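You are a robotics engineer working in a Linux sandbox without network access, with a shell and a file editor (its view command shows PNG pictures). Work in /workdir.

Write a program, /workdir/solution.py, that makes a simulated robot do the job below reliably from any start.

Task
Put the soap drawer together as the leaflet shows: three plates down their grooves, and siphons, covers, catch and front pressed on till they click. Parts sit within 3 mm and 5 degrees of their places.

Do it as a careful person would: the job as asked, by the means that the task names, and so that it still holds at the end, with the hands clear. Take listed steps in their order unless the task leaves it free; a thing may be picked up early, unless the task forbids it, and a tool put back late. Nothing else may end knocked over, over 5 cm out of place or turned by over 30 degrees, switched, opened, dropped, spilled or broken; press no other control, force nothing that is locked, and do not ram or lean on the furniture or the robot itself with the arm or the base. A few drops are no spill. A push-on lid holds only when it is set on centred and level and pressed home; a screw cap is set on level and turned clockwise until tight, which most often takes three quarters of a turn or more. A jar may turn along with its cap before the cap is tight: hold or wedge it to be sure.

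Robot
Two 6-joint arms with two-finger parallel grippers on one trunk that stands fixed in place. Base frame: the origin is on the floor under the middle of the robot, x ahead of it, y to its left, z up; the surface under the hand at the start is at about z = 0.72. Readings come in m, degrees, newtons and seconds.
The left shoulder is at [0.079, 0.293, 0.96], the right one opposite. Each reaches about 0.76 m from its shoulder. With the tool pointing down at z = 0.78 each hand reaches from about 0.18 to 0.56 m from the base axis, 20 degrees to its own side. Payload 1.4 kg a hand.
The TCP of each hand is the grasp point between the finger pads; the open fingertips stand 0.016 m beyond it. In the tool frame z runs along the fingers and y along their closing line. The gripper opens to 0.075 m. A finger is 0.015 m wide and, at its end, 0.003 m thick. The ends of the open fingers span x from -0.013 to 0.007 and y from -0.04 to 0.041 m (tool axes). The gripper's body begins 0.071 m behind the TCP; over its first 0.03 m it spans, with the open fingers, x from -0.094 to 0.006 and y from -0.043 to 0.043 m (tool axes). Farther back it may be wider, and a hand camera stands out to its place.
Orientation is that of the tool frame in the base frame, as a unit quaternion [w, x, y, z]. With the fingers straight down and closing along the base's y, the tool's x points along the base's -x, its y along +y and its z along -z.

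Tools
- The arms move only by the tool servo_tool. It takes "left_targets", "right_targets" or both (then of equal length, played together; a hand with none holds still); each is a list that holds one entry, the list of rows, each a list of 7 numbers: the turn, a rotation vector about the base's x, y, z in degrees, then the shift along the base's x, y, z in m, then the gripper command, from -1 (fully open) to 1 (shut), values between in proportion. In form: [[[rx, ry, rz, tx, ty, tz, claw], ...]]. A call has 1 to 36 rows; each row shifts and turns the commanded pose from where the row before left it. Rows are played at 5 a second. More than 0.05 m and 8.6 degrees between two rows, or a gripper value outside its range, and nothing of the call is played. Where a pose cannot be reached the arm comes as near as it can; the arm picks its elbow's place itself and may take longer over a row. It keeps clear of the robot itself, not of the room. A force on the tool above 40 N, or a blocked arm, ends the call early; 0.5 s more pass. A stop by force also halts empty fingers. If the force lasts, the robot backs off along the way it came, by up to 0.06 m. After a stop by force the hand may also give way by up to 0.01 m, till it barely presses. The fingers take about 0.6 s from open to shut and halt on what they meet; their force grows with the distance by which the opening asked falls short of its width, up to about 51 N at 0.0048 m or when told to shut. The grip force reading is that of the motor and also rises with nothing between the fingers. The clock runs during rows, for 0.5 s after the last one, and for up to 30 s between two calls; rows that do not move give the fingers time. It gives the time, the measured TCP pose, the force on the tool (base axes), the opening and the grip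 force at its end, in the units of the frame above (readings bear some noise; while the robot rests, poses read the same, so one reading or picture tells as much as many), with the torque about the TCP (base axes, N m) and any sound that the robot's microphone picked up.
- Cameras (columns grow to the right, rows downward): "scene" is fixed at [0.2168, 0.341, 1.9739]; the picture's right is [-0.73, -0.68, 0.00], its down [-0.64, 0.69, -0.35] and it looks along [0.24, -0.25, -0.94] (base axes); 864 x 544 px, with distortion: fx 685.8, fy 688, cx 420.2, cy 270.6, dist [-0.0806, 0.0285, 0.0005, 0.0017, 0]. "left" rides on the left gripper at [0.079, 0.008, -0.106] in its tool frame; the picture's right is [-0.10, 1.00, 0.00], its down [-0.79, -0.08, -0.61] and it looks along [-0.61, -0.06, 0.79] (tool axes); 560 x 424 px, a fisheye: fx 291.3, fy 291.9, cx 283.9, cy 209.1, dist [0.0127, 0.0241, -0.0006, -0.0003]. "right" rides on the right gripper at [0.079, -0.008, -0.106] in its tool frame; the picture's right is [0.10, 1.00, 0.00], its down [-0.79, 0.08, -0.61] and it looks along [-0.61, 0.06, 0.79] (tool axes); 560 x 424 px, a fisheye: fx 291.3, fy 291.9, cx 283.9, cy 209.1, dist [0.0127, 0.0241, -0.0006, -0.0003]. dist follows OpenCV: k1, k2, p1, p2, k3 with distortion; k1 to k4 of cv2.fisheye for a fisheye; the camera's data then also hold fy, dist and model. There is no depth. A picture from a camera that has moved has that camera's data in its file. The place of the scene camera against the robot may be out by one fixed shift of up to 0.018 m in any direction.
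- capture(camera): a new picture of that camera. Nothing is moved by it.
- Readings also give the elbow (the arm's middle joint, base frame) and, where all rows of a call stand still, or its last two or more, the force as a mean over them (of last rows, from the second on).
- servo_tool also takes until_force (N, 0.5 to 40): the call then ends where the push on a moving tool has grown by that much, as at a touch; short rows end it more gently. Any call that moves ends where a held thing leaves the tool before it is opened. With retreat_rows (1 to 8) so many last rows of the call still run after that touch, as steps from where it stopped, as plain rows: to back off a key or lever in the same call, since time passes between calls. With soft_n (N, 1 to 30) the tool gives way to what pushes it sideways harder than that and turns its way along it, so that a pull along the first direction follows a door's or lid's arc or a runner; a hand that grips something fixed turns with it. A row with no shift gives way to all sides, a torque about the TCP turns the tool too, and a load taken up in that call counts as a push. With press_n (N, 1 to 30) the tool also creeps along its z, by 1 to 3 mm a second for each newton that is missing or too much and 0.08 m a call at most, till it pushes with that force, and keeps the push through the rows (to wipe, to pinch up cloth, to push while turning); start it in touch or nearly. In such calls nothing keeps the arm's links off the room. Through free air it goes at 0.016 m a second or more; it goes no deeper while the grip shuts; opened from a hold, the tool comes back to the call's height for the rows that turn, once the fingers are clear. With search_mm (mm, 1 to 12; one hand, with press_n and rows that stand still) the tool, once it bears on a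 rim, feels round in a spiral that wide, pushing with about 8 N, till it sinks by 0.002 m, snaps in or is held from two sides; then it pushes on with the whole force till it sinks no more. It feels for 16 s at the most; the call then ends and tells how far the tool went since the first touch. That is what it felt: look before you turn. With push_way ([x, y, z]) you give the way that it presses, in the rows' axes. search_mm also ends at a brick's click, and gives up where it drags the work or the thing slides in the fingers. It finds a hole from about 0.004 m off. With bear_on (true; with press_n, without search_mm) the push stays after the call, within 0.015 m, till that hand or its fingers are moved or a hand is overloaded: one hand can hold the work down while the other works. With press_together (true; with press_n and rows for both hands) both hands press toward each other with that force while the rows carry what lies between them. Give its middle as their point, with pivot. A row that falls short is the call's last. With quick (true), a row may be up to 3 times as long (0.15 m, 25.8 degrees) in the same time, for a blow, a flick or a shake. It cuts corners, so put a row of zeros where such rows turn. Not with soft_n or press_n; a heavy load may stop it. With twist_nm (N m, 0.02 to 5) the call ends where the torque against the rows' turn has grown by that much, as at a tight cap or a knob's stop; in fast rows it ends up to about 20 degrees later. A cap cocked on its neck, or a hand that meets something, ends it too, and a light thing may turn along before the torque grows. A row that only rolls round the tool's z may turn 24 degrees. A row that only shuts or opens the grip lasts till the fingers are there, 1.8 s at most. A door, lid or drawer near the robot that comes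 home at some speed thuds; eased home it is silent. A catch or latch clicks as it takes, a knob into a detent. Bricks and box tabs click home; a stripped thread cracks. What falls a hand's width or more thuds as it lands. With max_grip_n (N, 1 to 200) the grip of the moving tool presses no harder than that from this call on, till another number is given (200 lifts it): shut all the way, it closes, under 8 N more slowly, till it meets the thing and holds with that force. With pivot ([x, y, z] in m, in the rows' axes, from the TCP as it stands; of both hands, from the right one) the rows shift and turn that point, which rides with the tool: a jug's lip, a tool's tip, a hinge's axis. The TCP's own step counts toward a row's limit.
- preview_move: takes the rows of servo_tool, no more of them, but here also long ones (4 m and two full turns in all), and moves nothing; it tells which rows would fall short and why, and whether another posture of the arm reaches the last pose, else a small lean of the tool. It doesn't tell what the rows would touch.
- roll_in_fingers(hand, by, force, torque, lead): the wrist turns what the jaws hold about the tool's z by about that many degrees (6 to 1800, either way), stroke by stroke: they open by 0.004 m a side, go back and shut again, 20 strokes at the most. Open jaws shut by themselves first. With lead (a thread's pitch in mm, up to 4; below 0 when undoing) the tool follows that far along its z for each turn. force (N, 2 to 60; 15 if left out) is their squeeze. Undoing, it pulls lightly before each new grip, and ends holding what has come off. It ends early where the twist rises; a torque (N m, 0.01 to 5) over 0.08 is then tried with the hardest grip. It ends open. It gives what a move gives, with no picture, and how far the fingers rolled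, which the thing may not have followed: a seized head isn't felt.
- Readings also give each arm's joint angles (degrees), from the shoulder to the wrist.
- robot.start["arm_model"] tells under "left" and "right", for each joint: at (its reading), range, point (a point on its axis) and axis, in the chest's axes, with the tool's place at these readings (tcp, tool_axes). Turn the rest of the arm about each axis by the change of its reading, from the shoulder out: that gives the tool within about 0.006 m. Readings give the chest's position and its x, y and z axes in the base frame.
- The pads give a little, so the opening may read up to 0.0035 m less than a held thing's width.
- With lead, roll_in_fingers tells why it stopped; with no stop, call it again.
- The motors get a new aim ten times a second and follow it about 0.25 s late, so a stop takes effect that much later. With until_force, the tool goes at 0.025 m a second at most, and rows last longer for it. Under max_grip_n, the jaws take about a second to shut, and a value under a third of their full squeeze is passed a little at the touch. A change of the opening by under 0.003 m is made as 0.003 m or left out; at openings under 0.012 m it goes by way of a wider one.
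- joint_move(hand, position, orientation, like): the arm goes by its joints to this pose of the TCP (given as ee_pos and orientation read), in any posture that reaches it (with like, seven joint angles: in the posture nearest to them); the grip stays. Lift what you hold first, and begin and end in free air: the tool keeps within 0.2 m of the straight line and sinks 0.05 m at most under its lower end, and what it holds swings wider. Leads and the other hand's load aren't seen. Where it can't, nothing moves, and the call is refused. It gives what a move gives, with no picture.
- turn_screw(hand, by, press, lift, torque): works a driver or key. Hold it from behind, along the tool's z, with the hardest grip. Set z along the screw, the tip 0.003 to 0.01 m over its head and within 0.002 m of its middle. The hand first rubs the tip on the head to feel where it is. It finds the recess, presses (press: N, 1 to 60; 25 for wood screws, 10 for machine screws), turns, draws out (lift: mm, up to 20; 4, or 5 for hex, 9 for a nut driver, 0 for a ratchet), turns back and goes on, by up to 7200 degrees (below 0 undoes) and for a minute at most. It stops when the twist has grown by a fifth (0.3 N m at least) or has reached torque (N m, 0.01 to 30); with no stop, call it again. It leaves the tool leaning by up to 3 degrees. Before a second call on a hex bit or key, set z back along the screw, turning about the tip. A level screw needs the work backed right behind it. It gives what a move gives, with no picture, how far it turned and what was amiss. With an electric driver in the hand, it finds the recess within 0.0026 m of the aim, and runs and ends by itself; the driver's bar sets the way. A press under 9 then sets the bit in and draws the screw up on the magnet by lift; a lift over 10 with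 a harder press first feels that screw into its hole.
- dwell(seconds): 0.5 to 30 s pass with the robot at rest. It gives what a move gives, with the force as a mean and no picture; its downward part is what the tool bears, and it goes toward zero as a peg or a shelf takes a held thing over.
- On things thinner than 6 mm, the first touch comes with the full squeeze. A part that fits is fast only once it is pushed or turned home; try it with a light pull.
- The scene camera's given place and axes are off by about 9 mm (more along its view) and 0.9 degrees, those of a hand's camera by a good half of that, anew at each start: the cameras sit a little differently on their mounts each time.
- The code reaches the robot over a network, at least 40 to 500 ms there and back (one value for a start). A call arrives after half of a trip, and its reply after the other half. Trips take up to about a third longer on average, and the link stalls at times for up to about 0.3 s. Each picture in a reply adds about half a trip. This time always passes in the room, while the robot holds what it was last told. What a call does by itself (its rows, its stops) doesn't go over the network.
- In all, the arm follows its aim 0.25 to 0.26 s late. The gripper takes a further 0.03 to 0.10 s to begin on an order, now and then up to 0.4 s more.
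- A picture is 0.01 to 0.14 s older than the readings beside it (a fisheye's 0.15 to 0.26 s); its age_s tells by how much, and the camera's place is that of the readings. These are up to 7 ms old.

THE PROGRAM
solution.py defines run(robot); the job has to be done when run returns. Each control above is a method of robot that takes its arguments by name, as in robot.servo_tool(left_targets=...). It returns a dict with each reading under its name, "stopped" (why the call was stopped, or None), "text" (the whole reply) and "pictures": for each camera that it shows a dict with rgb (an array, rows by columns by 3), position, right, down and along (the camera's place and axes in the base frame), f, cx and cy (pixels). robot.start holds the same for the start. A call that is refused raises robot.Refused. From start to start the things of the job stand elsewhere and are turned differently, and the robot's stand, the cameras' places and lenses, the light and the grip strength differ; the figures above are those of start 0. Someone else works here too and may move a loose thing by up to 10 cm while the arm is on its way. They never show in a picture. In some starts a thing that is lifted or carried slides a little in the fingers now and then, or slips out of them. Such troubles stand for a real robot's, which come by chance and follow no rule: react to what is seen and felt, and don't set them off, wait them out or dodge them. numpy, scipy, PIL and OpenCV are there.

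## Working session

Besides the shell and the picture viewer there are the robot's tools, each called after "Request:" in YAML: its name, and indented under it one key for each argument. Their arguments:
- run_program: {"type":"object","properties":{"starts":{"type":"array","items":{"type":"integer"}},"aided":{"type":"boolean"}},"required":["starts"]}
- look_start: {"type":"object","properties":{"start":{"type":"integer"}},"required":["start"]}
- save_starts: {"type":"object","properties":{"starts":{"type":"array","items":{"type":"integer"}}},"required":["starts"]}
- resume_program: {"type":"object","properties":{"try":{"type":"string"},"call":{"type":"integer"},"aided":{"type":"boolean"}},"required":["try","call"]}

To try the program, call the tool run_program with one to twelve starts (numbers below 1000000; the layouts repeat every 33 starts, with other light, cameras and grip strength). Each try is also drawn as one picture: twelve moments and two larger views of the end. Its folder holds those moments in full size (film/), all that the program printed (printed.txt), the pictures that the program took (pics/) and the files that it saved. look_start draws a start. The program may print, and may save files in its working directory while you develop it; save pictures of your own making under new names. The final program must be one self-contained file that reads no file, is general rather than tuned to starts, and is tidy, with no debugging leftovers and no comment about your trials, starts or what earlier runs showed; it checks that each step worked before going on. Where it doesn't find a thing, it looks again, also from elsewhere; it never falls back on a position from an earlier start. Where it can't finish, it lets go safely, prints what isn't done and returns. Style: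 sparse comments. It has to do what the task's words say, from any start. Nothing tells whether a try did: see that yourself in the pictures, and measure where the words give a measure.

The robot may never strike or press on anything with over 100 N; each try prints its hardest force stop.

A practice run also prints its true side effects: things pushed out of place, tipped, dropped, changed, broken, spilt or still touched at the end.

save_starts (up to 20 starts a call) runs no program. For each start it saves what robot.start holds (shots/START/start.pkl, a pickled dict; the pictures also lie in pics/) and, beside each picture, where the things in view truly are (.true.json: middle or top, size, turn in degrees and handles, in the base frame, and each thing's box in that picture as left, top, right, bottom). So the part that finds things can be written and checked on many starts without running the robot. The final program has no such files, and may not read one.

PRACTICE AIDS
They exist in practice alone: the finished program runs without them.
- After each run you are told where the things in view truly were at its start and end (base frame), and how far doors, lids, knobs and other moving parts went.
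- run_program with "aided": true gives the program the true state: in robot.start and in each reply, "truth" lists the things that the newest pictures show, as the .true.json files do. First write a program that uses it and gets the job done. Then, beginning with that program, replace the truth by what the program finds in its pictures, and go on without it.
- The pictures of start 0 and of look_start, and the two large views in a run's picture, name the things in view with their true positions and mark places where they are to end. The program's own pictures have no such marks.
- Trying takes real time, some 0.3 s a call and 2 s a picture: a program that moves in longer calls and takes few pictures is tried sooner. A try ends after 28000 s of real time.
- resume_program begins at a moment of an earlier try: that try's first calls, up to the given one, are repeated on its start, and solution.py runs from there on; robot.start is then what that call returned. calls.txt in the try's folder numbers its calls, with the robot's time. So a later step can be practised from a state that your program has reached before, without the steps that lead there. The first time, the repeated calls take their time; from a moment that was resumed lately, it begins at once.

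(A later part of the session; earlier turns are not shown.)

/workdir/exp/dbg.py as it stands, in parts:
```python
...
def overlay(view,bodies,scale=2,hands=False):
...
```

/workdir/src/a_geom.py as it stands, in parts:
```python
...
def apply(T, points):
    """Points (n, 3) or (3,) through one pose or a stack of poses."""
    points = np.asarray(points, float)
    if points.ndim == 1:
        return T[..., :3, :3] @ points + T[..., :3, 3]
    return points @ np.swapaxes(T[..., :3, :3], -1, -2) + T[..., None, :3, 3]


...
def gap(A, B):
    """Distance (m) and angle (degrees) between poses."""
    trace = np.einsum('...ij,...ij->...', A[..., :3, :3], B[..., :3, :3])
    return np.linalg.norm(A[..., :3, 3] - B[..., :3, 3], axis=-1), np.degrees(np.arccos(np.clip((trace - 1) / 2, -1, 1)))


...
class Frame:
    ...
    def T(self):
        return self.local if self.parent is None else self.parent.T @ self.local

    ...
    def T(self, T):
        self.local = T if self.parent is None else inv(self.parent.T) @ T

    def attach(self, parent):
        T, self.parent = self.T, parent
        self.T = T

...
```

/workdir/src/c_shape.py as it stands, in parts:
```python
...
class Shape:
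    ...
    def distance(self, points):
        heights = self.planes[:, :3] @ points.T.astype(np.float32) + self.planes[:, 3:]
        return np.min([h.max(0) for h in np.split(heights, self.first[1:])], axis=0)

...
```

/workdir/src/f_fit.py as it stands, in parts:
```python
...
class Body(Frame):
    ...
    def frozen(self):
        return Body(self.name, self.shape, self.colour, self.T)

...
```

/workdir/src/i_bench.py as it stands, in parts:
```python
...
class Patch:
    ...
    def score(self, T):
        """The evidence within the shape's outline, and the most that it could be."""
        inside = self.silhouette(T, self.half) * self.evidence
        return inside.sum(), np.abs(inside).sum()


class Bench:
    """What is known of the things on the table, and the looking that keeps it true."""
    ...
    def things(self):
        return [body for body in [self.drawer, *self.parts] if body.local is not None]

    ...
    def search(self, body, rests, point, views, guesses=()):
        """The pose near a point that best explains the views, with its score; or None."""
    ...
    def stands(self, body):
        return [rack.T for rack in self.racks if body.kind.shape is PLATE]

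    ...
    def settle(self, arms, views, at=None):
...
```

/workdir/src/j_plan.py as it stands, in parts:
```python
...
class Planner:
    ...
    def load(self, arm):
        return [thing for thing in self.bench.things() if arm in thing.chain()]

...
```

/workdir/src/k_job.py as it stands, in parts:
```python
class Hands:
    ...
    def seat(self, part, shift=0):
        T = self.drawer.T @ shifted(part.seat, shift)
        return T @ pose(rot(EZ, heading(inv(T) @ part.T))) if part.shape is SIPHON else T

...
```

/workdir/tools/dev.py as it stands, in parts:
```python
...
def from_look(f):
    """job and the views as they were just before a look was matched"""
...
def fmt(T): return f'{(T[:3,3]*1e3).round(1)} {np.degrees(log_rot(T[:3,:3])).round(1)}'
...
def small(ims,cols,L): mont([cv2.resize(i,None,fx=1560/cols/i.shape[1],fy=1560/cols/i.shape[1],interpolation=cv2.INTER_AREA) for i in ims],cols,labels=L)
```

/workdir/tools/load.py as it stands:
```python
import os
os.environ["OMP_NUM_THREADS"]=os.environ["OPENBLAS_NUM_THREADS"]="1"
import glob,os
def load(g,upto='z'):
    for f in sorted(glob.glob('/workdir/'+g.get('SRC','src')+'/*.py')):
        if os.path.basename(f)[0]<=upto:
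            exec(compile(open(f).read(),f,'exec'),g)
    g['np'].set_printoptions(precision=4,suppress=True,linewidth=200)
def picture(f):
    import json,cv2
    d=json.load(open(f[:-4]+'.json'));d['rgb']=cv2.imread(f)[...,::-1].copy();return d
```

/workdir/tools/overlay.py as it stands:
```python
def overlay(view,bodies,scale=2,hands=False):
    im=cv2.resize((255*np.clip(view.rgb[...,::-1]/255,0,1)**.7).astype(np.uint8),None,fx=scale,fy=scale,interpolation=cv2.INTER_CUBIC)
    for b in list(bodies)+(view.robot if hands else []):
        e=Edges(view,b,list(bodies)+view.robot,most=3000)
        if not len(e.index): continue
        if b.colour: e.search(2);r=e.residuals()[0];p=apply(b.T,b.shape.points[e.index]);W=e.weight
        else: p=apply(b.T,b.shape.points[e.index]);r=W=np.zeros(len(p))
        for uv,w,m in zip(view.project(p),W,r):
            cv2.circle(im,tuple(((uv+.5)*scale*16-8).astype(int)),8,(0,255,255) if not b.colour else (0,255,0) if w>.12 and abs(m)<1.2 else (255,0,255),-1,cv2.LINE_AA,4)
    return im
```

```bash
cd /workdir && cat tools/lg.sh; W=190 tools/lg.sh 014_start4 330 450 'set_opening|> rest'
```

```text
#!/bin/bash
# lg.sh run from to [grep -v pattern]
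awk -F'[[|]' -v a=$2 -v b=$3 '$2>=a && $2<=b' runs/$1/log.txt | grep -v "\['stops so far[^']*'\]" | grep -Ev "${4:- look }" | sed 's/|[0-9]*\]/]/; s/] drawer \[.*\] F/] F/; s/] drawer \[.*/]/; s/ grip.*//; s/  */ /g; s/\[ /[/g; s/ \]/]/g' | cut -c1-${W:-200}
[332] locate front siphon [491.5 362.5 736.5] [58.9 66. -67.8]
[332] > inspect front siphon
[336] look left moved [0.4 -2.5 0.2] [-0.2 -0.4 0.4] boar:0.78/116 siph:0.48/130 cove:0.90/356 cove:0.97/215 catc:0.99/119 0.2s
[339] look left moved [-1.1 -2.6 0.2] [-0.5 -0.4 -0.] boar:0.63/171 draw:0.84/333 comb:0.57/83 divi:0.72/68 gate:0.76/66 siph:0.82/60 siph:0.34/145 cove:0.98/257 cove:0.96/118 catc:0.99/147 
[339] offset [-319.9 205.1 12.4] [-137.1 3.6 112.1]
[339] plan left w17 at[-11.1 0. 6.] z[0.01, 0.06, -1.0] xz0.06 room38 | right w17 at[1.3 0. 54.8] z[0.42, 0.8, -0.42] xz-0.85 room45 | right w17 at[1.3 0. 54.8] z[0.2, 0.17, -0.97] xz-0.26 r
[339] > pick front siphon
[343] look left moved [-0. -2.3 -0.4] [-0.5 0.1 -0.3] boar:0.78/89 draw:0.63/101 comb:0.48/58 gate:0.84/19 siph:0.66/134 cove:0.93/144 catc:0.99/138 0.3s
[346] look left moved [-0.1 0.1 0.3] [-0. -0. 0.] boar:0.77/77 draw:0.72/189 comb:0.65/78 divi:0.69/51 siph:0.54/137 cove:0.97/72 catc:0.99/97 0.2s
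[349] look left moved [1.2 0.2 0.2] [0.1 -0. -0.1] boar:0.77/87 draw:0.73/230 comb:0.48/95 divi:0.67/45 siph:0.63/136 cove:0.98/57 catc:0.99/96 0.2s
[353] look left moved [0. -1.1 -0.8] [-0.1 -0.1 -0.1] boar:0.74/88 draw:0.66/114 comb:0.59/58 divi:0.66/29 gate:0.97/31 siph:0.53/115 cove:0.90/70 catc:0.99/147 0.2s
[353] plan right w17 at[1.3 0. 54.8] z[0.35, 0.81, -0.48] xz-0.75 room68 | right w17 at[1.3 0. 54.8] z[0.2, 0.17, -0.97] xz-0.26 room60
[353] > hand_over front siphon
[357] look left moved [1.9 -0.1 -0.8] [0.2 0.7 -0.5] boar:0.85/161 draw:0.97/586 comb:0.59/71 divi:0.74/92 gate:0.83/24 siph:0.89/106 siph:0.57/107 cove:0.99/74 cove:0.69/212 catc:0.98/81 fr
[362] look right moved [1.6 -1.5 -2.] [0.2 0.7 0.3] boar:0.43/69 draw:0.95/55 siph:0.41/106 cove:0.87/285 cove:0.96/115 catc:0.76/166 0.5s
[362] look left moved [-0.2 0.5 0.3] [0. -0. 0.] boar:0.86/154 draw:0.97/586 comb:0.58/71 divi:0.76/92 gate:0.83/24 siph:0.89/105 siph:0.60/108 cove:0.99/75 cove:0.69/213 catc:0.95/81 fron:0
[366] look right moved [-0.1 0.3 -0.7] [-0.1 0. 0.1] boar:0.59/69 draw:0.91/57 siph:0.43/105 cove:0.86/284 cove:0.94/116 catc:0.75/166 0.5s
[366] look left moved [0. 0.3 -0.1] [-0. 0. -0.] boar:0.87/155 draw:0.96/587 comb:0.56/71 divi:0.76/92 gate:0.83/24 siph:0.88/105 siph:0.60/109 cove:0.99/75 cove:0.69/213 catc:0.96/81 fron:0
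[370] look right moved [-0.1 0.1 -0.] [-0. -0.1 0.] boar:0.55/67 draw:0.90/48 siph:0.46/99 cove:0.87/284 cove:0.94/97 catc:0.80/166 0.5s
[370] look left moved [-0. 0.1 -0.] [-0. -0. -0.] boar:0.85/155 draw:0.96/586 comb:0.61/71 divi:0.75/92 gate:0.83/24 siph:0.88/105 siph:0.58/109 cove:0.99/75 cove:0.69/213 catc:0.96/81 fron:
[374] contest front siphon 0.48 [-0.5 -0.3 -0.2 0.1 0. -0.1]
[374] look right moved [0.6 0.1 0.4] [0. -0. 0.2] boar:0.51/65 siph:0.36/104 cove:0.89/285 cove:0.96/81 catc:0.77/166 0.9s
[374] look left moved [-0. 0.1 0.] [0. -0. -0.] boar:0.85/137 draw:0.96/586 comb:0.59/71 divi:0.75/92 gate:0.83/24 siph:0.89/105 siph:0.59/109 cove:0.99/75 cove:0.69/212 catc:0.96/81 fron:0.
[378] contest front siphon 0.46 [0.1 -0.1 0. 0. 0. -0.]
[378] look right moved [-2. 1.6 0.6] [0.2 0.1 0.2] boar:0.65/65 siph:0.33/106 cove:0.89/285 cove:0.95/84 catc:0.72/166 0.9s
[378] look left moved [-0. -0.1 0.] [0. -0. -0.] boar:0.83/135 draw:0.96/586 comb:0.61/71 divi:0.75/92 gate:0.83/24 siph:0.89/105 siph:0.58/109 cove:0.99/75 cove:0.69/213 catc:0.95/81 fron:0
[384] contest front siphon 0.55 [-0.5 -12.5 0.1 -4.3 0.2 12.9]
[384] look right moved [0.2 -0.4 0.] [-0. -0. -0.1] boar:0.48/66 siph:0.32/99 cove:0.87/285 cove:0.98/85 catc:0.77/166 0.9s
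[384] look left moved [1.3 0.3 -0.5] [0. -0.1 -0.2] boar:0.83/154 draw:0.96/679 comb:0.73/134 divi:0.66/86 gate:0.75/24 siph:0.86/99 siph:0.56/110 cove:0.95/115 cove:0.74/269 catc:0.99/74 fr
[384] plan right w16 at[0.5 0.3 55.9] z[0.2, 0.18, -0.96] xz-0.26 room60
[384] > insert front siphon
[390] contest front siphon 0.59 [-0. -4.8 -0.7 -0.1 -0.2 11.6]
[390] look right moved [-0.1 0.3 1.6] [0.2 -0.4 -0.] boar:0.68/117 draw:0.91/550 comb:0.79/254 divi:0.79/119 gate:0.90/114 siph:0.89/130 siph:0.28/95 cove:0.86/93 cove:0.92/118 catc:0.87/117
[390] look left moved [-1.3 1.1 0.1] [0.5 -0.1 0.4] boar:0.77/149 draw:0.97/639 comb:0.41/85 divi:0.66/104 gate:0.93/105 siph:0.92/95 siph:0.30/115 cove:0.65/297 cove:0.70/213 catc:0.95/147 
[390] offset [-1.5 2.3 51.5] [0. 1. -0.] F[-0.3 -0.7 0.5]
[394] contest front siphon 0.64 [-0.2 -3.7 0.3 0.9 -0. 11.3]
[394] look right moved [0.2 -0.3 -0.3] [-0. 0. -0.1] boar:0.75/92 draw:0.96/505 comb:0.78/216 divi:0.78/119 gate:0.93/119 siph:0.87/131 siph:0.38/95 cove:0.78/41 cove:0.97/101 catc:0.72/79 f
[394] look left moved [-0.1 -0.1 0.] [-0. -0. 0.] boar:0.74/139 draw:0.96/627 comb:0.42/85 divi:0.67/104 gate:0.92/105 siph:0.92/95 siph:0.44/111 cove:0.65/297 cove:0.71/213 catc:0.94/147 fr
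[394] offset [0.1 0.5 33.5] [0.1 1. -0.] F[0.1 -1. -0.5]
[398] contest front siphon 0.61 [-0.4 -2.8 0.6 1.5 0.1 11.4]
[398] look right moved [0.1 0.4 1.7] [0. -0.2 -0.1] boar:0.74/91 draw:0.94/506 comb:0.78/220 divi:0.77/119 gate:0.88/119 siph:0.85/131 siph:0.43/95 cove:0.79/34 cove:0.96/101 catc:0.70/79 fr
[398] look left moved [-0.2 -0. 0.] [0. -0. 0.] boar:0.77/139 draw:0.96/627 comb:0.45/85 divi:0.69/104 gate:0.93/105 siph:0.91/95 siph:0.47/112 cove:0.66/296 cove:0.71/213 catc:0.96/147 fron
[398] offset [-1.2 0.1 31.9] [0.2 1.7 -0.] F[-3.4 -2.1 14.1]
[398] sink False
[402] contest front siphon 0.61 [-0.2 -1.6 0.5 2.1 -0. 11.7]
[402] look right moved [-0.5 -0.5 -1.9] [-0.1 0.2 0.] boar:0.73/92 draw:0.95/509 comb:0.76/227 divi:0.79/119 gate:0.90/119 siph:0.86/131 siph:0.41/95 cove:0.89/45 cove:0.89/104 catc:0.80/83 
[402] look left moved [0.2 0. -0.] [-0. 0. 0.] boar:0.79/140 draw:0.96/628 comb:0.47/85 divi:0.60/104 gate:0.94/105 siph:0.92/95 siph:0.44/112 cove:0.66/296 cove:0.71/213 catc:0.95/147 fron:
[402] offset [-0.8 -0. 36.1] [0.1 2.1 -0.] F[0.8 0.6 0.4]
[406] contest front siphon 0.60 [-0.2 -2.7 0.1 1.5 -0.1 11.4]
[406] look right moved [-0.6 -0.8 -0.6] [-0.1 0.2 -0.] boar:0.75/91 draw:0.93/516 comb:0.79/232 divi:0.76/119 gate:0.91/117 siph:0.86/131 siph:0.38/94 cove:0.62/32 cove:0.97/108 catc:0.66/70
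[406] look left moved [-0. -0. 0.] [0. 0. -0.] boar:0.78/140 draw:0.96/628 comb:0.46/85 divi:0.65/104 gate:0.92/105 siph:0.88/95 siph:0.44/113 cove:0.66/296 cove:0.70/213 catc:0.95/147 fron:
[406] offset [-0.4 -0.5 36.2] [-0. 1.3 0.] F[0.8 1.4 -0.4]
[410] contest front siphon 0.60 [-0.1 -2.2 0.4 1.7 -0.1 11.3]
[410] look right moved [0.4 -0.1 0.4] [0.1 -0. 0.] boar:0.78/90 draw:0.94/514 comb:0.79/235 divi:0.79/119 gate:0.92/118 siph:0.89/131 siph:0.38/94 cove:0.72/29 cove:0.97/108 catc:0.71/55 fro
[410] look left moved [-0. 0. -0.] [-0. -0. 0.] boar:0.78/139 draw:0.96/629 comb:0.44/85 divi:0.68/104 gate:0.93/105 siph:0.92/95 siph:0.49/110 cove:0.66/297 cove:0.71/213 catc:0.94/147 fron
[410] offset [-0.9 -0.3 35.9] [0.1 0.9 -0.] F[-1. -1.6 1.1]
[414] contest front siphon 0.60 [-0.4 -1.8 0.3 1.9 0.1 11.7]
[414] look right moved [-0.4 1.1 1.5] [0.1 -0.1 0.1] boar:0.81/88 draw:0.95/502 comb:0.75/237 divi:0.77/119 gate:0.90/118 siph:0.84/131 siph:0.41/93 cove:0.39/18 cove:0.95/108 catc:0.57/47 f
[414] look left moved [-0.2 0. 0.] [-0. -0. -0.] boar:0.76/138 draw:0.97/629 comb:0.45/85 divi:0.70/104 gate:0.91/105 siph:0.92/95 siph:0.49/111 cove:0.66/297 cove:0.71/213 catc:0.96/147 fro
[414] offset [-0.5 -0.2 32.] [0. 0.2 -0.] F[-1.8 -1.3 14.9]
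[414] sink False
[418] contest front siphon 0.59 [-0.2 -1.9 0.7 1.8 -0. 11.5]
[418] look right moved [0.2 -1.1 -1.9] [-0.2 0.1 -0.2] boar:0.74/91 draw:0.93/521 comb:0.77/246 divi:0.80/119 gate:0.93/120 siph:0.85/130 siph:0.42/93 cove:0.55/29 cove:0.97/111 catc:0.63/52
[418] look left moved [0.2 0. -0.] [0. 0. 0.] boar:0.78/141 draw:0.96/631 comb:0.46/85 divi:0.64/104 gate:0.92/105 siph:0.91/94 siph:0.46/112 cove:0.66/297 cove:0.71/213 catc:0.93/147 fron:0
[418] offset [-0. -0.2 38.3] [-0.1 0.9 0.] F[1.4 1.6 -0.5]
[422] contest front siphon 0.63 [-0.3 -1.7 0.4 1.8 0.1 11.9]
[422] look right moved [0.3 0.8 1.9] [0.2 -0.1 0.2] boar:0.77/88 draw:0.95/502 comb:0.76/234 divi:0.81/119 gate:0.88/120 siph:0.87/131 siph:0.42/93 cove:0.31/16 cove:0.95/109 catc:0.51/47 fr
[422] look left moved [-0.2 0. 0.] [-0. -0. -0.] boar:0.79/138 draw:0.97/629 comb:0.46/85 divi:0.70/104 gate:0.92/105 siph:0.91/94 siph:0.43/111 cove:0.66/297 cove:0.71/213 catc:0.95/147 fro
[422] offset [-0.2 -0.3 32.1] [0.1 0.3 -0.] F[-1. -2.2 13.8]
[422] sink False
[426] contest front siphon 0.61 [-0. -1.8 0. 1.9 -0.1 11.9]
[426] look right moved [-1.1 -0.2 -1.7] [-0.3 0.3 0.1] boar:0.67/92 draw:0.93/535 comb:0.78/253 divi:0.76/119 gate:0.88/121 siph:0.83/129 siph:0.44/93 cove:0.63/35 cove:0.96/114 catc:0.62/53
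[426] look left moved [0.1 0. -0.] [0. 0. -0.] boar:0.77/142 draw:0.96/638 comb:0.48/85 divi:0.67/104 gate:0.94/105 siph:0.91/94 siph:0.45/111 cove:0.66/297 cove:0.70/213 catc:0.94/147 fron:
[426] offset [-0.6 -0.4 40.7] [0. 0.9 -0.] F[-0.9 0.6 -0.1]
[430] contest front siphon 0.60 [-0.3 -2.1 0.4 1.8 0. 11.6]
[430] look right moved [-0. 0.2 0.4] [0.2 -0. -0.1] boar:0.72/92 draw:0.92/531 comb:0.77/264 divi:0.78/119 gate:0.90/121 siph:0.84/129 siph:0.43/94 cove:0.73/30 cove:0.96/114 catc:0.70/54 fr
[430] look left moved [-0.1 -0.1 0.] [0. 0. 0.] boar:0.73/142 draw:0.96/640 comb:0.48/85 divi:0.66/104 gate:0.93/105 siph:0.91/94 siph:0.50/112 cove:0.66/297 cove:0.70/213 catc:0.93/147 fron
[430] offset [-2.3 -0.4 39.3] [0.1 0.5 -0.] F[-2.1 -1.4 0.1]
[434] contest front siphon 0.60 [-0.3 -1.6 0.1 1.9 -0. 11.9]
[434] look right moved [-0.5 0.6 0.1] [0. -0. 0.1] boar:0.74/89 draw:0.95/510 comb:0.76/249 divi:0.78/119 gate:0.89/121 siph:0.86/130 siph:0.41/94 cove:0.67/18 cove:0.95/112 catc:0.56/48 fro
[434] look left moved [-0. 0. 0.] [-0. -0. -0.] boar:0.76/139 draw:0.97/630 comb:0.47/85 divi:0.67/104 gate:0.94/105 siph:0.91/94 siph:0.50/112 cove:0.67/297 cove:0.70/213 catc:0.95/147 fron
[434] offset [-0.9 -1.2 36.5] [-0.2 0.3 0.] F[-2. -0.9 0.4]
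[438] contest front siphon 0.62 [-0.1 -1.8 0.5 1.7 -0.1 11.7]
[438] look right moved [-0.2 0. 0.] [0. 0. -0.] boar:0.73/90 draw:0.94/508 comb:0.75/253 divi:0.77/119 gate:0.93/121 siph:0.86/130 siph:0.43/93 cove:0.44/18 cove:0.96/113 catc:0.55/49 fron:0
[438] look left moved [0.1 0.1 -0.] [-0. 0. -0.] boar:0.76/139 draw:0.96/630 comb:0.48/85 divi:0.65/104 gate:0.93/105 siph:0.91/94 siph:0.49/113 cove:0.66/297 cove:0.70/213 catc:0.95/147 fro
[438] offset [-0.8 -0.5 35.4] [-0.2 -0. -0.] F[-1.8 -1.3 0.2]
[442] contest front siphon 0.60 [-0.2 -1.7 0.2 1.7 0. 11.7]
[442] look right moved [0. 0. 0.] [-0. 0. -0.] boar:0.73/90 draw:0.94/508 comb:0.75/253 divi:0.76/119 gate:0.91/121 siph:0.85/130 siph:0.42/93 cove:0.58/19 cove:0.97/114 catc:0.63/49 fron:0.
[442] look left moved [-0. 0. -0.] [-0. -0. -0.] boar:0.76/139 draw:0.96/630 comb:0.47/85 divi:0.68/104 gate:0.94/105 siph:0.90/94 siph:0.50/113 cove:0.66/297 cove:0.70/213 catc:0.93/147 fro
[442] offset [-0.8 -0.5 35.5] [-0.2 0.1 0.] F[-2.7 -1. -0.7]
[446] contest front siphon 0.62 [-0.4 -2.7 0.3 1.3 0.2 11.7]
[446] look right moved [0.1 -0.1 -0.1] [0. 0. -0.1] boar:0.74/89 draw:0.94/509 comb:0.74/247 divi:0.78/119 gate:0.85/121 siph:0.88/130 siph:0.38/93 cove:0.57/21 cove:0.96/114 catc:0.67/51 fr
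[446] look left moved [-0. -0.1 0.] [0. -0. 0.] boar:0.74/139 draw:0.96/628 comb:0.47/85 divi:0.64/104 gate:0.94/105 siph:0.91/94 siph:0.52/112 cove:0.66/297 cove:0.72/213 catc:0.94/147 fron
[446] offset [-0.2 1.2 34.4] [0.1 0.2 -0.] F[0.5 1.1 -0.6]
[450] contest front siphon 0.63 [-0.3 -1.1 -0.2 1.8 0.1 11.9]
[450] look right moved [1.1 0.1 1.5] [0.1 -0.1 -0.] boar:0.75/88 draw:0.94/505 comb:0.75/241 divi:0.82/119 gate:0.90/120 siph:0.87/130 siph:0.41/93 cove:0.52/21 cove:0.96/111 catc:0.49/51 fr
[450] look left moved [-0.1 0.1 0.] [-0. -0. -0.] boar:0.77/138 draw:0.97/629 comb:0.48/85 divi:0.71/104 gate:0.93/105 siph:0.90/94 siph:0.52/111 cove:0.66/297 cove:0.71/213 catc:0.93/147 fr
[450] offset [-1.3 1.1 32.5] [0.1 0.7 -0.] F[-1.1 -1.6 13.2]
[450] sink False
```

```bash
cd /workdir/tools && cat zoom.py && python3 zoom.py 3 014_start4:336:l:front.siphon 014_start4:339:l:front.siphon 014_start4:346:l:front.siphon 2>&1 | tail -3
```

```text
"""zoom.py cols run:call:arm:partword[:o] ... -> tmp/a.png, crops round a part (o = with overlay)"""
from dev import *
ims=[];cols=int(sys.argv[1]);S=1560//cols
for a in sys.argv[2:]:
    r,n,arm,w,*o=a.split(':');job,arms,V=from_look(f'/workdir/runs/{r}/ov/{int(n):04d}.pkl');B=job.bench
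    v=V[[x.name[0] for x in arms].index(arm)];p=[t for t in B.things() if w in t.name][0]
    if o:
        try: B.settle(arms,V)
        except Trouble as e: print(e)
    px=v.project(apply(p.T,p.shape.corners));c=(px.min(0)+px.max(0))/2;h=(px.max(0)-px.min(0)).max()*.62;k=S/2/h
    im=cv2.warpAffine((255*np.clip(v.rgb[...,::-1]/255,0,1)**.75).astype(np.uint8),np.array([[k,0,S/2-k*c[0]],[0,k,S/2-k*c[1]]]),(S,S),flags=cv2.INTER_CUBIC)
    if o:
        for b in B.things():
            e=Edges(v,b,B.things()+v.robot,most=3000)
            if len(e.index):
                e.search(2);m=e.residuals()[0];P=apply(b.T,b.shape.points[e.index])
                for uv,wt,mm in zip(v.project(P),e.weight,m): cv2.circle(im,tuple((((uv-c)*k+S/2)*16).astype(int)),14,(0,255,0) if wt>.12 and abs(mm)<1.2 else (255,0,255),-1,cv2.LINE_AA,4)
    ims.append(im)
mont(ims,cols,labels=[a.split(':',1)[1] for a in sys.argv[2:]])
    v=V[[x.name[0] for x in arms].index(arm)];p=[t for t in B.things() if w in t.name][0]
                                                ~~~~~~~~~~~~~~~~~~~~~~~~~~~~~~~~~~~~~~^^^
IndexError: list index out of range
```

```bash
cd /workdir/tools && python3 zoom.py 3 "014_start4:336:l:front s" "014_start4:339:l:front s" "014_start4:346:l:front s" "014_start4:336:l:front s:o" "014_start4:339:l:front s:o" "014_start4:346:l:front s:o" 2>&1 | tail -3
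```

```text
(no output)
```

View /workdir/tmp/a.png

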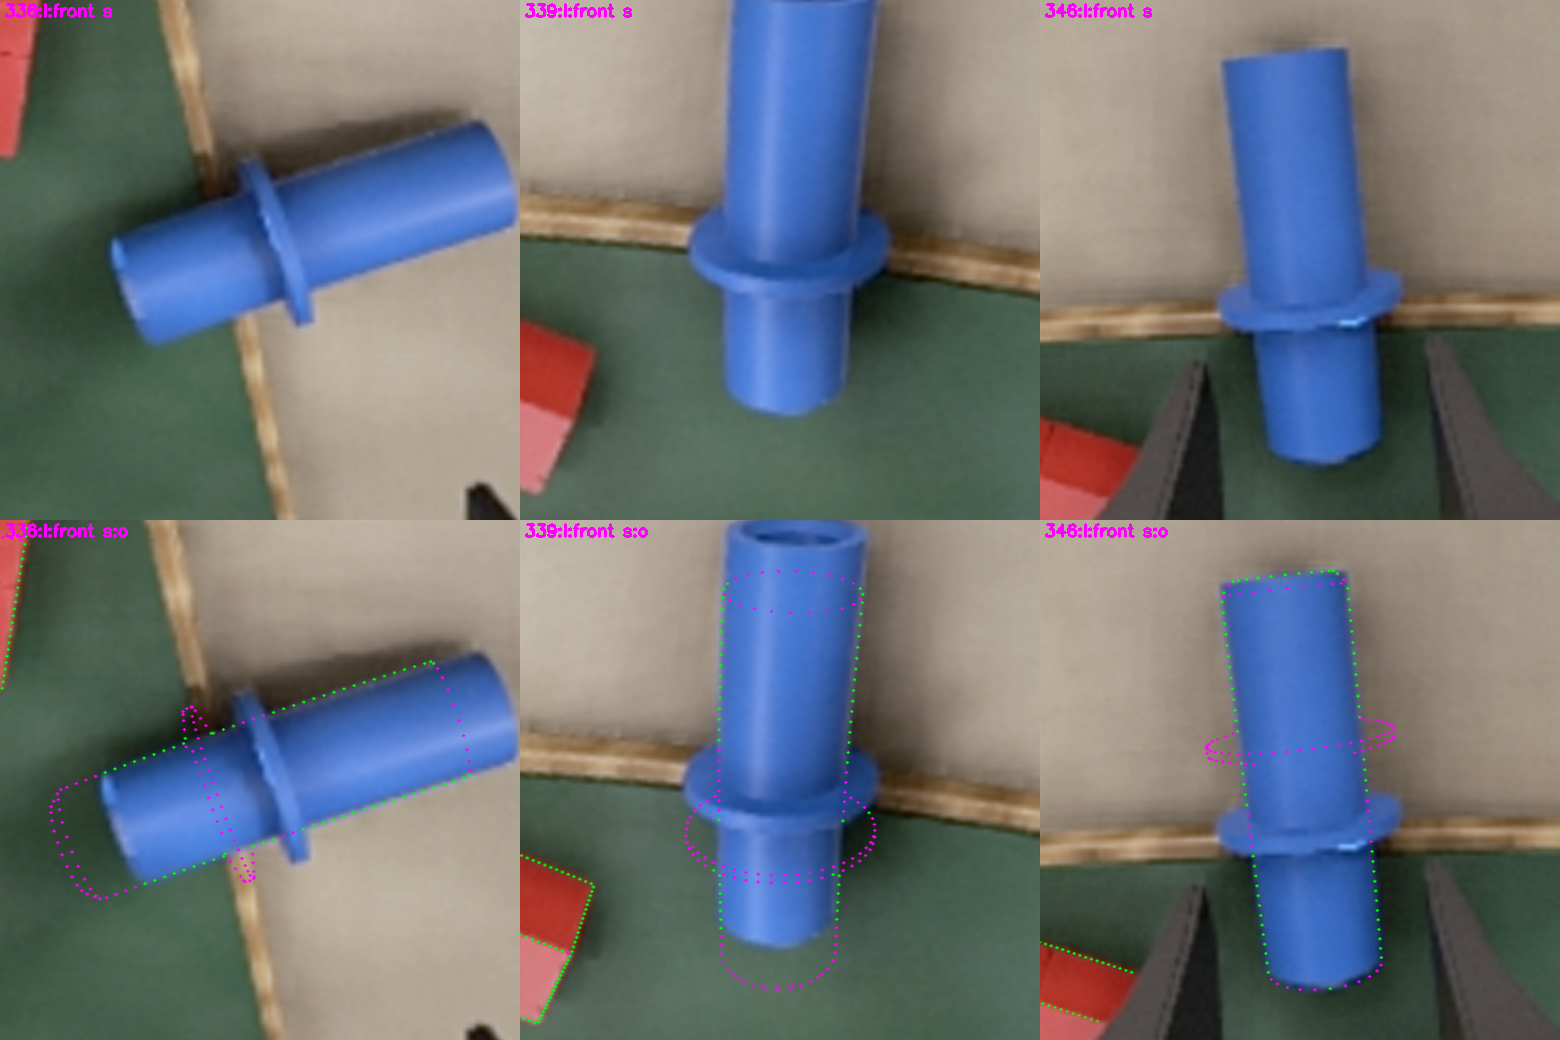

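```bash
cd /workdir && W=170 tools/lg.sh 014_start10 493 625 'set_opening|> rest|push|look right' | head -70
```

```text
[493] look left moved [0.5 1.3 -0.8] [-0. 0.1 0.2] boar:0.78/107 draw:0.90/396 comb:0.55/104 divi:0.19/57 gate:0.85/114 siph:0.91/23 siph:0.84/112 cove:0.73/243 catc:0.97
[493] assemble DONE yellow cover clicked True t=638
[493] > find
[496] locate pink cover False
[499] look left moved [1.3 0.9 0.5] [0.1 -0.1 -0.2] boar:0.66/147 draw:0.84/554 comb:0.47/112 divi:0.60/48 gate:0.80/102 siph:0.90/30 siph:0.83/107 cove:0.73/250 catc:0.7
[502] look left moved [-1.1 -0.3 0.6] [0.1 -0. -0.4] boar:0.68/139 draw:0.82/395 comb:0.78/338 divi:0.64/80 gate:0.95/61 siph:0.94/17 siph:0.96/57 cove:0.81/232 catc:0.97
[502] locate pink cover [475.7 186.5 729.2] [-1.6 0.2 1.]
[503] > inspect pink cover
[507] contest drawer 0.89 [-0.2 -0.1 -0. -9.6 -2. 0.]
[507] look left moved [0.2 1.2 -0.1] [-0. -0. 0.3] boar:0.83/127 draw:0.91/65 cove:0.00/231 catc:0.96/48 fron:0.75/380 ['pink cover'] 0.7s
[510] look left moved [0.5 0.4 -0.] [-0. -0. -0.1] boar:0.92/106 cove:0.03/302 catc:0.93/45 ['pink cover'] 0.2s
[510] offset [299.5 -138.1 -33.6] [-0.1 -0.5 101.]
[510] plan left w26 at[-0.5 0. 27.9] z[0.13, 0.02, -0.99] xz-0.13 room52 | left w26 at[-0.5 0. 27.9] z[-0.01, -0.13, -0.99] xz-0.13 room45
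[510] > pick pink cover
[514] look left moved [-0. -2. 0.9] [-0. 0. -0.] boar:0.82/105 cove:0.57/243 catc:0.96/162 0.2s
[517] look left moved [-0.1 0.1 -0.8] [-0. 0.1 -0.] boar:0.83/103 cove:0.55/248 catc:0.95/162 0.2s
[520] look left moved [0.1 -0.1 0.7] [-0.1 -0. 0.1] boar:0.88/90 cove:0.58/210 catc:0.93/162 0.2s
[523] look left moved [0.1 1.1 -0.2] [-0.1 0.1 0.1] boar:0.82/90 cove:0.58/209 catc:0.93/162 0.2s
[527] look left moved [-0.5 0.2 -0.6] [0.1 0. 0.1] boar:0.87/111 cove:0.64/212 catc:0.96/162 0.2s
[527] plan left w25 at[-1.3 -0.1 27.2] z[-0.01, -0.14, -0.99] xz-0.14 room45
[527] > insert pink cover
[532] look left moved [-1.2 -1.2 1.9] [0.4 -0. 0.1] boar:0.86/42 draw:0.86/241 divi:0.54/52 gate:0.83/81 siph:0.69/39 cove:0.82/65 cove:0.55/213 fron:0.80/333 0.7s
[532] offset [-1. 10.2 39.1] [-0.1 -0.3 0.7] F[0.5 0. 0.7]
[536] look left moved [-0.4 -0.1 0.1] [-0.2 0.2 -0.2] boar:0.88/40 draw:0.83/226 divi:0.61/49 gate:0.70/105 cove:0.75/69 cove:0.53/215 fron:0.80/279 0.6s
[536] offset [-0.3 0.2 20.4] [0.2 -0.3 0.1] F[-0.2 0.7 0.3]
[540] look left moved [-0.7 0.2 -0.6] [0.2 -0.1 -0.1] boar:0.87/38 draw:0.84/225 divi:0.19/48 gate:0.86/112 siph:0.79/24 cove:0.76/72 cove:0.61/203 fron:0.74/268 0.6s
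[540] offset [-1. -0.2 6.7] [-0.1 0.1 -0.5] F[2.1 -2.4 -0.9]
[544] look left moved [0.3 -0.6 0.3] [-0.1 0. -0.1] boar:0.87/39 draw:0.81/254 divi:0.26/53 gate:0.82/114 siph:0.95/22 cove:0.78/73 cove:0.62/201 fron:0.70/260 0.7s
[544] offset [-0.6 -0.2 3.4] [0. -0.1 -0.1] F[-1.4 0.1 0.4]
[548] look left moved [-0.1 -0. 0.1] [-0.1 -0. 0.] boar:0.85/39 draw:0.89/251 divi:0.16/57 gate:0.83/115 siph:0.95/22 cove:0.78/73 cove:0.51/194 fron:0.71/254 0.6s
[548] offset [0.1 0. 1.9] [0. -1.3 -0.1] F[0.1 -0.5 5.4]
[548] sink True
[548] > press left pink cover
[561] look left moved [-0.3 0.2 -0.5] [0.1 0.1 0.1] boar:0.84/43 draw:0.92/268 divi:0.25/73 gate:0.82/118 siph:0.95/21 cove:0.83/77 cove:0.59/206 fron:0.80/238 0.7s
[561] offset [-0.1 0.5 0.7] [0. -0.7 0.2]
[561] > press_anew pink cover
[567] look left moved [1.4 0.9 0.5] [-0.1 -0. 0.1] boar:0.83/41 draw:0.91/285 divi:0.21/53 gate:0.83/116 siph:0.94/17 cove:0.84/74 cove:0.62/224 fron:0.76/211 0.6s
[571] look left moved [0.2 0.5 -0.2] [0. 0. 0.1] boar:0.76/41 draw:0.88/290 divi:0.31/51 gate:0.84/116 siph:0.88/17 cove:0.83/72 cove:0.60/233 fron:0.72/211 0.6s
[575] look left moved [0.1 0.2 0.4] [0. 0.1 -0.1] boar:0.86/36 draw:0.88/232 divi:0.22/49 gate:0.90/115 siph:0.95/21 cove:0.77/75 cove:0.54/190 fron:0.59/204 0.6s
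[576] > press left pink cover
[583] servo_tool ['stopped in row 2 (left hand): the force on the tool passed its limit at 41 N (the readings are from after the stop); the commanded pose is now the meas
[590] look left moved [-1.4 -1.1 -0.7] [0. -0.1 -0.1] boar:0.81/42 draw:0.92/262 divi:0.20/51 gate:0.83/118 siph:0.94/18 cove:0.88/80 cove:0.43/215 fron:0.78/235 0.6s
[590] offset [-0.2 -0.4 1.5] [-0.1 -0.5 0.3]
[590] > press_anew pink cover
[596] look left moved [-0.7 -0.3 0.5] [0.1 -0.1 -0.1] boar:0.72/40 draw:0.91/268 divi:0.31/62 gate:0.85/118 siph:0.94/18 cove:0.88/80 cove:0.41/221 fron:0.85/215 0.6s
[600] look left moved [0.3 -0.1 -0.4] [-0.2 0.1 0.] boar:0.85/41 draw:0.89/266 divi:0.31/62 gate:0.85/117 siph:0.94/18 cove:0.87/75 cove:0.47/225 fron:0.79/215 0.6s
[604] look left moved [1. 0.9 0.4] [-0.1 0. 0.1] boar:0.87/38 draw:0.82/239 divi:0.29/58 gate:0.85/116 siph:0.95/22 cove:0.79/75 cove:0.51/192 fron:0.75/204 0.6s
[608] look left moved [0.2 0.2 0.1] [-0. 0.1 0.1] boar:0.89/37 draw:0.85/232 divi:0.29/55 gate:0.87/114 siph:0.95/22 cove:0.76/75 cove:0.49/189 fron:0.73/207 0.6s
[609] > press left pink cover
[616] servo_tool ['stopped in row 2 (left hand): the force on the tool passed its limit at 42 N (the readings are from after the stop); the commanded pose is now the meas
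[622] look left moved [-1.1 -0.9 -0.4] [-0. 0. -0.2] boar:0.88/42 draw:0.89/274 divi:0.43/51 gate:0.85/118 siph:0.94/17 cove:0.84/74 cove:0.43/208 fron:0.81/250 0.6s
[622] offset [-0.4 0.3 1.5] [-0.1 -0.3 0.2]
[622] assemble DONE pink cover clicked False t=794
[622] > inspect red catch
```

```bash
cd /workdir/tools && cat > insp.py <<'EOF'
"""insp.py run:call1,call2:partword ... re-run the search of an inspection, print candidates"""
from dev import *
import inspect as I
def views_of(r,calls):
    VV=[]
    for n in calls:
        job,arms,V=from_look(f'/workdir/runs/{r}/ov/{n:04d}.pkl');job.bench.settle(arms,V)
        for v in V: v.attach(None);v.robot=[b.frozen() for b in v.robot]
        VV+=V
    return job,VV
if __name__=='__main__':
  ims=[]
  for a in sys.argv[1:]:
    r,calls,w=a.split(':');job,V=views_of(r,list(map(int,calls.split(','))));B=job.bench
    p=[t for t in B.things() if w in t.name][0];G=search_globals=Bench.search.__globals__;_m=G['match']
    def m(groups):
        r=_m(groups);f=sys._getframe(1).f_locals
        if 'trial' in f:
            t=f['trial'];sc=np.sum([q.score(t.T) for q in f['patches']],0)
            print(f['k'],(t.middle*1e3).round(1),t.T[:3,2].round(2),t.T[:3,0].round(2),f'share {r.share:.2f}/{r.due}',sc.round(),'sunk %.1f'%(-1e3*B.slab.distance(apply(t.T,t.shape.corners)).min()))
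        return r
    G['match']=m
    guesses=[T for T in (p.T,job.seat(p),*B.stands(p)) if gap(T,p.T)[0]<.02]
    f=B.search(p,p.kind.rests,p.middle,V,guesses);G['match']=_m
    print(a,f and (round(f[0]),fmt(f[1])))
    if f: p.local=f[1]
    ims+=[overlay(v,[B.board]+B.things()) for v in V]
  small(ims,2,None)
EOF
python3 insp.py "014_start4:336,339:front s"
```

```text
0 [497.2 335.7 734.3] [ 0.06 -0.98  0.2 ] [ 0.04 -0.2  -0.98] share 0.49/271 [559. 739.] sunk 2.1
1 [496.9 340.4 733.4] [-0.07  0.98 -0.2 ] [ 0.03 -0.2  -0.98] share 0.61/272 [614. 746.] sunk -2.7
2 [497.  348.3 742. ] [ 0.07 -0.11  0.99] [ 1.    0.04 -0.06] share 0.23/248 [138. 773.] sunk -14.1
3 [497.3 340.2 733. ] [ 0.23 -0.97  0.03] [-0.03 -0.03 -1.  ] share 0.52/259 [569. 735.] sunk 2.8
4 [497.4 336.  731.8] [-0.56  0.8   0.23] [-0.12  0.2  -0.97] share 0.24/241 [262. 697.] sunk 11.1
5 [495.7 336.3 733.8] [0.49 0.86 0.09] [ 0.05  0.07 -1.  ] share 0.18/258 [ 62. 719.] sunk 5.4
6 [498.  332.9 736. ] [-0.5  -0.86 -0.1 ] [ 0.05  0.09 -0.99] share 0.14/253 [ 37. 718.] sunk 3.6
7 [490.1 329.  734.8] [ 0.84  0.49 -0.22] [-0.2  -0.09 -0.98] share 0.11/246 [-72. 689.] sunk 4.1
014_start4:336,339:front s (989, '[498.7 312.5 739.1] [-81.1  74.9  65.5]')
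```

```bash
cd /workdir && W=150 tools/lg.sh 014_start10 707 870 'set_opening|> rest|push|look|contest' | head -70; echo; W=150 tools/lg.sh 014_start14 598 735 'set_opening|> rest|push|look|contest'
```

```text
[707] assemble DONE red catch clicked True t=908
[707] > inspect teal front
[715] offset [-52.5 -169.9 33.5] [-90.5 -85.4 -57.]
[715] plan right w68 at[14.5 -62. 34.] z[0.42, -0.07, -0.9] xz0.00 room47 | left w10 at[0. 0. 65.] z[0.06, -0.85, -0.52] xz-0.39 room32 | left w10 at[
[715] > pick teal front
[731] plan left w10 at[0. 0. 65.] z[0.07, -0.76, -0.65] xz-0.18 room47 | left w10 at[0. 0. 65.] z[-0.0, 0.0, -1.0] xz-0.00 room2
[731] > hand_over teal front
[761] plan left w9 at[-0.1 0.2 63.7] z[-0.01, 0.0, -1.0] xz-0.01 room2
[761] > insert teal front
[768] offset [5.8 7. 59.5] [0.2 -2. 0.2] F[-1.4 -0.1 -1.2]
[772] offset [1. 3.1 57.7] [-0.5 -0.8 0.3] F[0. -0.4 -0.4]
[776] offset [1.6 0.6 55.6] [-0.4 -0.3 0.8] F[-0.8 1.7 -1.1]
[780] offset [1. -0.3 54.8] [-0.1 0.2 1.1] F[-0.2 -0.8 -0.1]
[784] offset [1.2 0.2 54.4] [0.1 0.2 1.1] F[-2.1 2.3 -0.1]
[788] offset [0.7 -0.6 54.1] [-0. 0. 1.1] F[-1.2 0.4 -0.6]
[789] servo_tool ['left hand out of reach, approached as far as the arm can: row 3 (row 3: joint 6 at its end (1 is at the shoulder); short by 0.004 m
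[792] offset [0.6 0.1 48.5] [-0. -0.2 0.9] F[-0.9 -0.8 3.]
[792] sink False
[793] servo_tool ['left hand out of reach, approached as far as the arm can: row 2 (row 2: joint 6 at its end (1 is at the shoulder); short by 0.005 m
[796] offset [-0.9 0. 49.6] [-0.1 -0.1 0.8] F[-0.5 3.1 -0.7]
[800] offset [0.1 1.1 51.] [-0. -0.2 0.8] F[0.9 -2.4 -1.3]
[804] offset [-1.1 2.2 52.5] [-0.1 -0. 0.6] F[-0.1 0. -0.2]
[805] servo_tool ['left hand out of reach, approached as far as the arm can: row 1 (row 1: joint 6 at its end (1 is at the shoulder); short by 0.004 m
[808] offset [-1.1 2.2 52.4] [-0.1 -0.1 0.6] F[-1.4 0.5 -1.3]
[812] offset [-1.2 2.2 52.7] [-0.1 -0. 0.6] F[0.6 -2.7 -1.4]
[816] offset [-1.2 2.2 52.7] [-0.1 -0.1 0.6] F[-0.1 0. -1.6]
[817] servo_tool ['left hand out of reach, approached as far as the arm can: row 1 (row 1: joint 6 at its end (1 is at the shoulder); short by 0.004 m
[820] offset [-1.2 2.2 52.7] [-0.1 -0. 0.6] F[0.3 -1.2 -2.6]
[822] servo_tool ['left hand out of reach, approached as far as the arm can: row 3 (row 3: joint 6 at its end (1 is at the shoulder); short by 0.005 m
[825] offset [-0.3 3.1 48.5] [-0. -0.3 0.5] F[0.7 -2.8 -1.8]
[825] sink False
[829] offset [-2. 2.1 56.2] [-0.1 -0. 0.5] F[0.6 -2.5 -1.6]
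[830] servo_tool ['left hand out of reach, approached as far as the arm can: row 1 (row 1: joint 6 at its end (1 is at the shoulder); short by 0.004 m
[833] offset [-2. 2.1 56.2] [-0.2 -0. 0.5] F[0.2 -2.3 -0.3]
[837] offset [-1. 1.3 55.5] [-0.4 -0.3 0.5] F[1. -4.1 -1.1]
[838] servo_tool ['left hand out of reach, approached as far as the arm can: row 1 (row 1: joint 6 at its end (1 is at the shoulder); short by 0.003 m
[841] offset [-1. 1.3 55.5] [-0.4 -0.3 0.5] F[0.5 -3.3 -1.]
[845] offset [-0.3 1.7 54.3] [-0.4 -0.3 0.5] F[0.7 -3.4 -1.6]
[849] offset [-0.3 1.6 54.3] [-0.4 -0.4 0.5] F[1.4 -2.8 -0.5]
[853] offset [-1. 2. 55.7] [-0.3 -0.1 0.5] F[-2.2 1.3 -1.8]
[855] servo_tool ['left hand out of reach, approached as far as the arm can: row 1 (row 1: joint 6 at its end (1 is at the shoulder); short by 0.004 m
[858] offset [-2. 1.5 55.5] [-0.3 -0. 0.5] F[-1. 2.5 -0.5]
[858] sink False
[862] offset [-2. 2.4 54.9] [-0. 0. 0.5] F[-0.3 -2.3 -1.3]
[863] servo_tool ['left hand out of reach, approached as far as the arm can: row 1 (row 1: joint 6 at its end (1 is at the shoulder); short by 0.005 m
[866] offset [-2. 2.4 54.9] [-0. 0. 0.5] F[0.7 -2.4 -0.5]
[870] offset [-1.6 1.4 55.1] [-0.1 0.1 0.6] F[-0.5 -1.2 -1.3]

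[598] assemble DONE red catch clicked True t=902
[598] > inspect teal front
[607] offset [-86.7 -138.6 30.8] [-41.8 -98.8 -31.9]
[607] plan left w68 at[10.4 33.1 34.] z[0.43, -0.13, -0.89] xz-0.37 room29 | right w10 at[0. -0.7 65.] z[0.08, 0.62, -0.78] xz0.10 room38 | right w10 
[607] > pick teal front
[625] plan right w10 at[0. 0. 65.] z[0.27, 0.69, -0.67] xz0.05 room52 | right w10 at[0. 0. 65.] z[0.0, -0.0, -1.0] xz-0.00 room44
[625] > hand_over teal front
[647] plan right w9 at[-0.2 -0.6 65.4] z[-0.0, 0.0, -1.0] xz0.00 room47
[647] > insert teal front
[653] offset [2.2 1.3 69.5] [-0.1 -0.3 0.2] F[0.3 -0.5 0.5]
[657] offset [0.8 0.7 53.7] [0.3 0.1 0.3] F[0.4 1. -0.9]
[661] offset [-0.7 0.8 52.5] [0. 0.2 0.3] F[2.5 2.2 -0.6]
[665] offset [-0.6 0.5 52.9] [0. 0.1 0.2] F[0.3 0.4 -2.]
[669] offset [0.9 -2. 48.4] [-0. -0.5 -0.3] F[0. 0. 4.2]
[669] sink False
[673] offset [-0.4 -1.9 58.6] [0. -0.2 -0.3] F[-1.4 -0.9 -1.]
[677] offset [-0.6 -1. 57.1] [0.1 -0.1 -0.2] F[0.8 -0.5 0.9]
[681] offset [-1.2 -0.3 55.3] [0.1 -0.1 0.1] F[0.9 1.4 0.1]
[685] offset [-0.5 0.5 54.2] [0.1 -0.1 0.2] F[-1.9 -2.5 -1.9]
[689] offset [0.8 0.2 48.3] [0.3 -0.3 -0.3] F[1.3 -1.6 8.4]
[689] sink False
[693] offset [0.6 1.2 55.4] [0.3 -0.1 -0.2] F[1.3 0.8 -1.1]
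[697] offset [0.6 -0.9 55.9] [-0.2 0.1 0.1] F[-1. -1.8 -0.9]
[701] offset [0.1 -0.3 55.4] [-0.2 0.2 0.1] F[0.9 0.5 -0.6]
[705] offset [0.6 -0.6 48.1] [-0.4 -0.2 0.1] F[1.6 0.9 9.4]
[705] sink False
[709] offset [0.5 -0.4 57.1] [-0.1 -0.1 0.2] F[0.2 -0.5 -1.2]
[713] offset [-0.3 0.3 56.6] [-0.1 0. 0.2] F[1.6 1.1 -0.4]
[717] offset [-0.4 0.5 44.8] [-0.3 -0. 0.] F[0.6 -0.1 0.4]
[721] offset [0.2 0.2 33.2] [0. -0.1 0.1] F[-1.2 -0.1 0.]
[725] offset [1. -0.5 1.6] [0.2 -0.3 -0.] F[-1.7 -1.1 1.5]
[725] sink True
[725] > press right teal front
[726] servo_tool ['heard: snap']
[732] assemble DONE teal front clicked True t=1137
[732] > move_drawer
[732] removal right w58 at[-16.9 -37. 43.6] z[0.02, 0.38, -0.92] xz-0.38 room65 | right w58 at[-16.9 -37. 43.6] z[0.38, -0.0, -0.92] xz-0.38 room26[52
[732] > pick drawer
```

```bash
cd /workdir && cat > tools/sinks.py <<'EOF'
"""sinks.py partword runglob...: offsets just before and after the first sink step"""
import sys,glob,re
for g in sys.argv[2:]:
  for f in sorted(glob.glob(f'/workdir/runs/{g}/log.txt')):
    cur=None;offs=[]
    for l in open(f):
        m=re.search(r'> (insert|press_anew|inspect) (.*)',l)
        if m: cur=m[2] if m[1]=='insert' else None;offs=[]
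        if cur and sys.argv[1] in cur:
            m=re.search(r'offset \[(.*?)\] \[(.*?)\].* F\[(.*?)\]',l)
            if m: offs.append([float(x) for x in m[1].split()]+[float(m[3].split()[2])])
            m=re.search(r'^\[(\d+).* sink (\w+)',l)
            if m:
                print(f.split('/')[-2],m[1],m[2],' '.join('(%.1f,%.1f,%.0f|%.0f)'%tuple(o) for o in offs[-(4 if m[2]=='True' else 2):]));offs=[]
EOF
python3 tools/sinks.py "teal" '01[1-4]_start[0-9]' '014_start[12]4' ; python3 - <<'EOF'
import pickle
for n in (788,792,808,841):
    D=pickle.load(open(f'/workdir/runs/014_start10/ov/{n:04d}.pkl','rb'));print(D['state']['left_joint angles'],D['arms']['left']['error'][:6].round(1))
print(D['state']['arm_model']['left']['range'])
EOF
grep -h "out of reach" runs/01[1-4]*/log.txt | grep -o "(row [0-9]*: [^;]*;" | sed 's/row [0-9]*//' | sort | uniq -c
```

```text
013_start1 733 True (1.3,0.1,54|-2) (-0.6,0.6,43|0) (0.1,-0.7,34|0) (-0.0,-1.0,1|4)
013_start2 695 True (0.2,-0.1,51|-1) (-0.9,-0.5,42|0) (-0.3,0.0,34|0) (-0.2,-0.6,20|-0)
013_start9 765 True (0.8,0.2,54|-0) (-0.4,0.5,45|-0) (-0.3,-0.2,33|-1) (0.1,-0.9,1|4)
014_start0 635 True (-0.5,-0.1,54|-2) (1.0,1.3,43|-0) (-0.1,0.4,36|-0) (-0.0,0.3,1|2)
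014_start5 562 True (-0.0,0.3,52|-0) (0.3,0.9,43|-1) (0.2,-0.3,35|-0) (-0.2,0.1,1|5)
014_start6 721 True (0.0,-0.5,54|-1) (0.2,0.5,43|-1) (0.4,-0.3,30|-0) (-0.0,-1.5,-2|-1)
014_start14 669 False (-0.6,0.5,53|-2) (0.9,-2.0,48|4)
014_start14 689 False (-0.5,0.5,54|-2) (0.8,0.2,48|8)
014_start14 705 False (0.1,-0.3,55|-1) (0.6,-0.6,48|9)
014_start14 725 True (-0.3,0.3,57|-0) (-0.4,0.5,45|0) (0.2,0.2,33|0) (1.0,-0.5,2|2)
014_start24 610 True (-0.1,-0.1,54|0) (-0.3,-0.3,42|-1) (0.2,0.1,34|0) (-0.5,-0.5,1|3)
[66.7, 42.1, 0.0, 78.4, 57.2, 90.8, -115.1] [-1.2  0.3  0.6  1.7 -2.1 -4.1]
[66.9, 42.8, 0.0, 78.7, 56.4, 91.0, -115.0] [-1.2  0.3  0.6  1.7 -2.1 -4.1]
[67.3, 42.2, 0.0, 78.5, 56.9, 91.0, -115.0] [-1.2  0.3  0.6  1.7 -2.1 -4.1]
[67.2, 42.1, 0.0, 78.2, 57.4, 91.4, -115.0] [-1.2  0.3  0.6  1.7 -2.1 -4.1]
[[-148.0, 173.0], [-88.0, 118.0], [0.0, 0.0], [2.0, 175.0], [-88.0, 88.0], [2.0, 178.0], [-118.0, 118.0]]
    112 (: joint 6 at its end (1 is at the shoulder);
      1 (: the arm is stretched;
      2 (: the arm would meet the robot's body;
```

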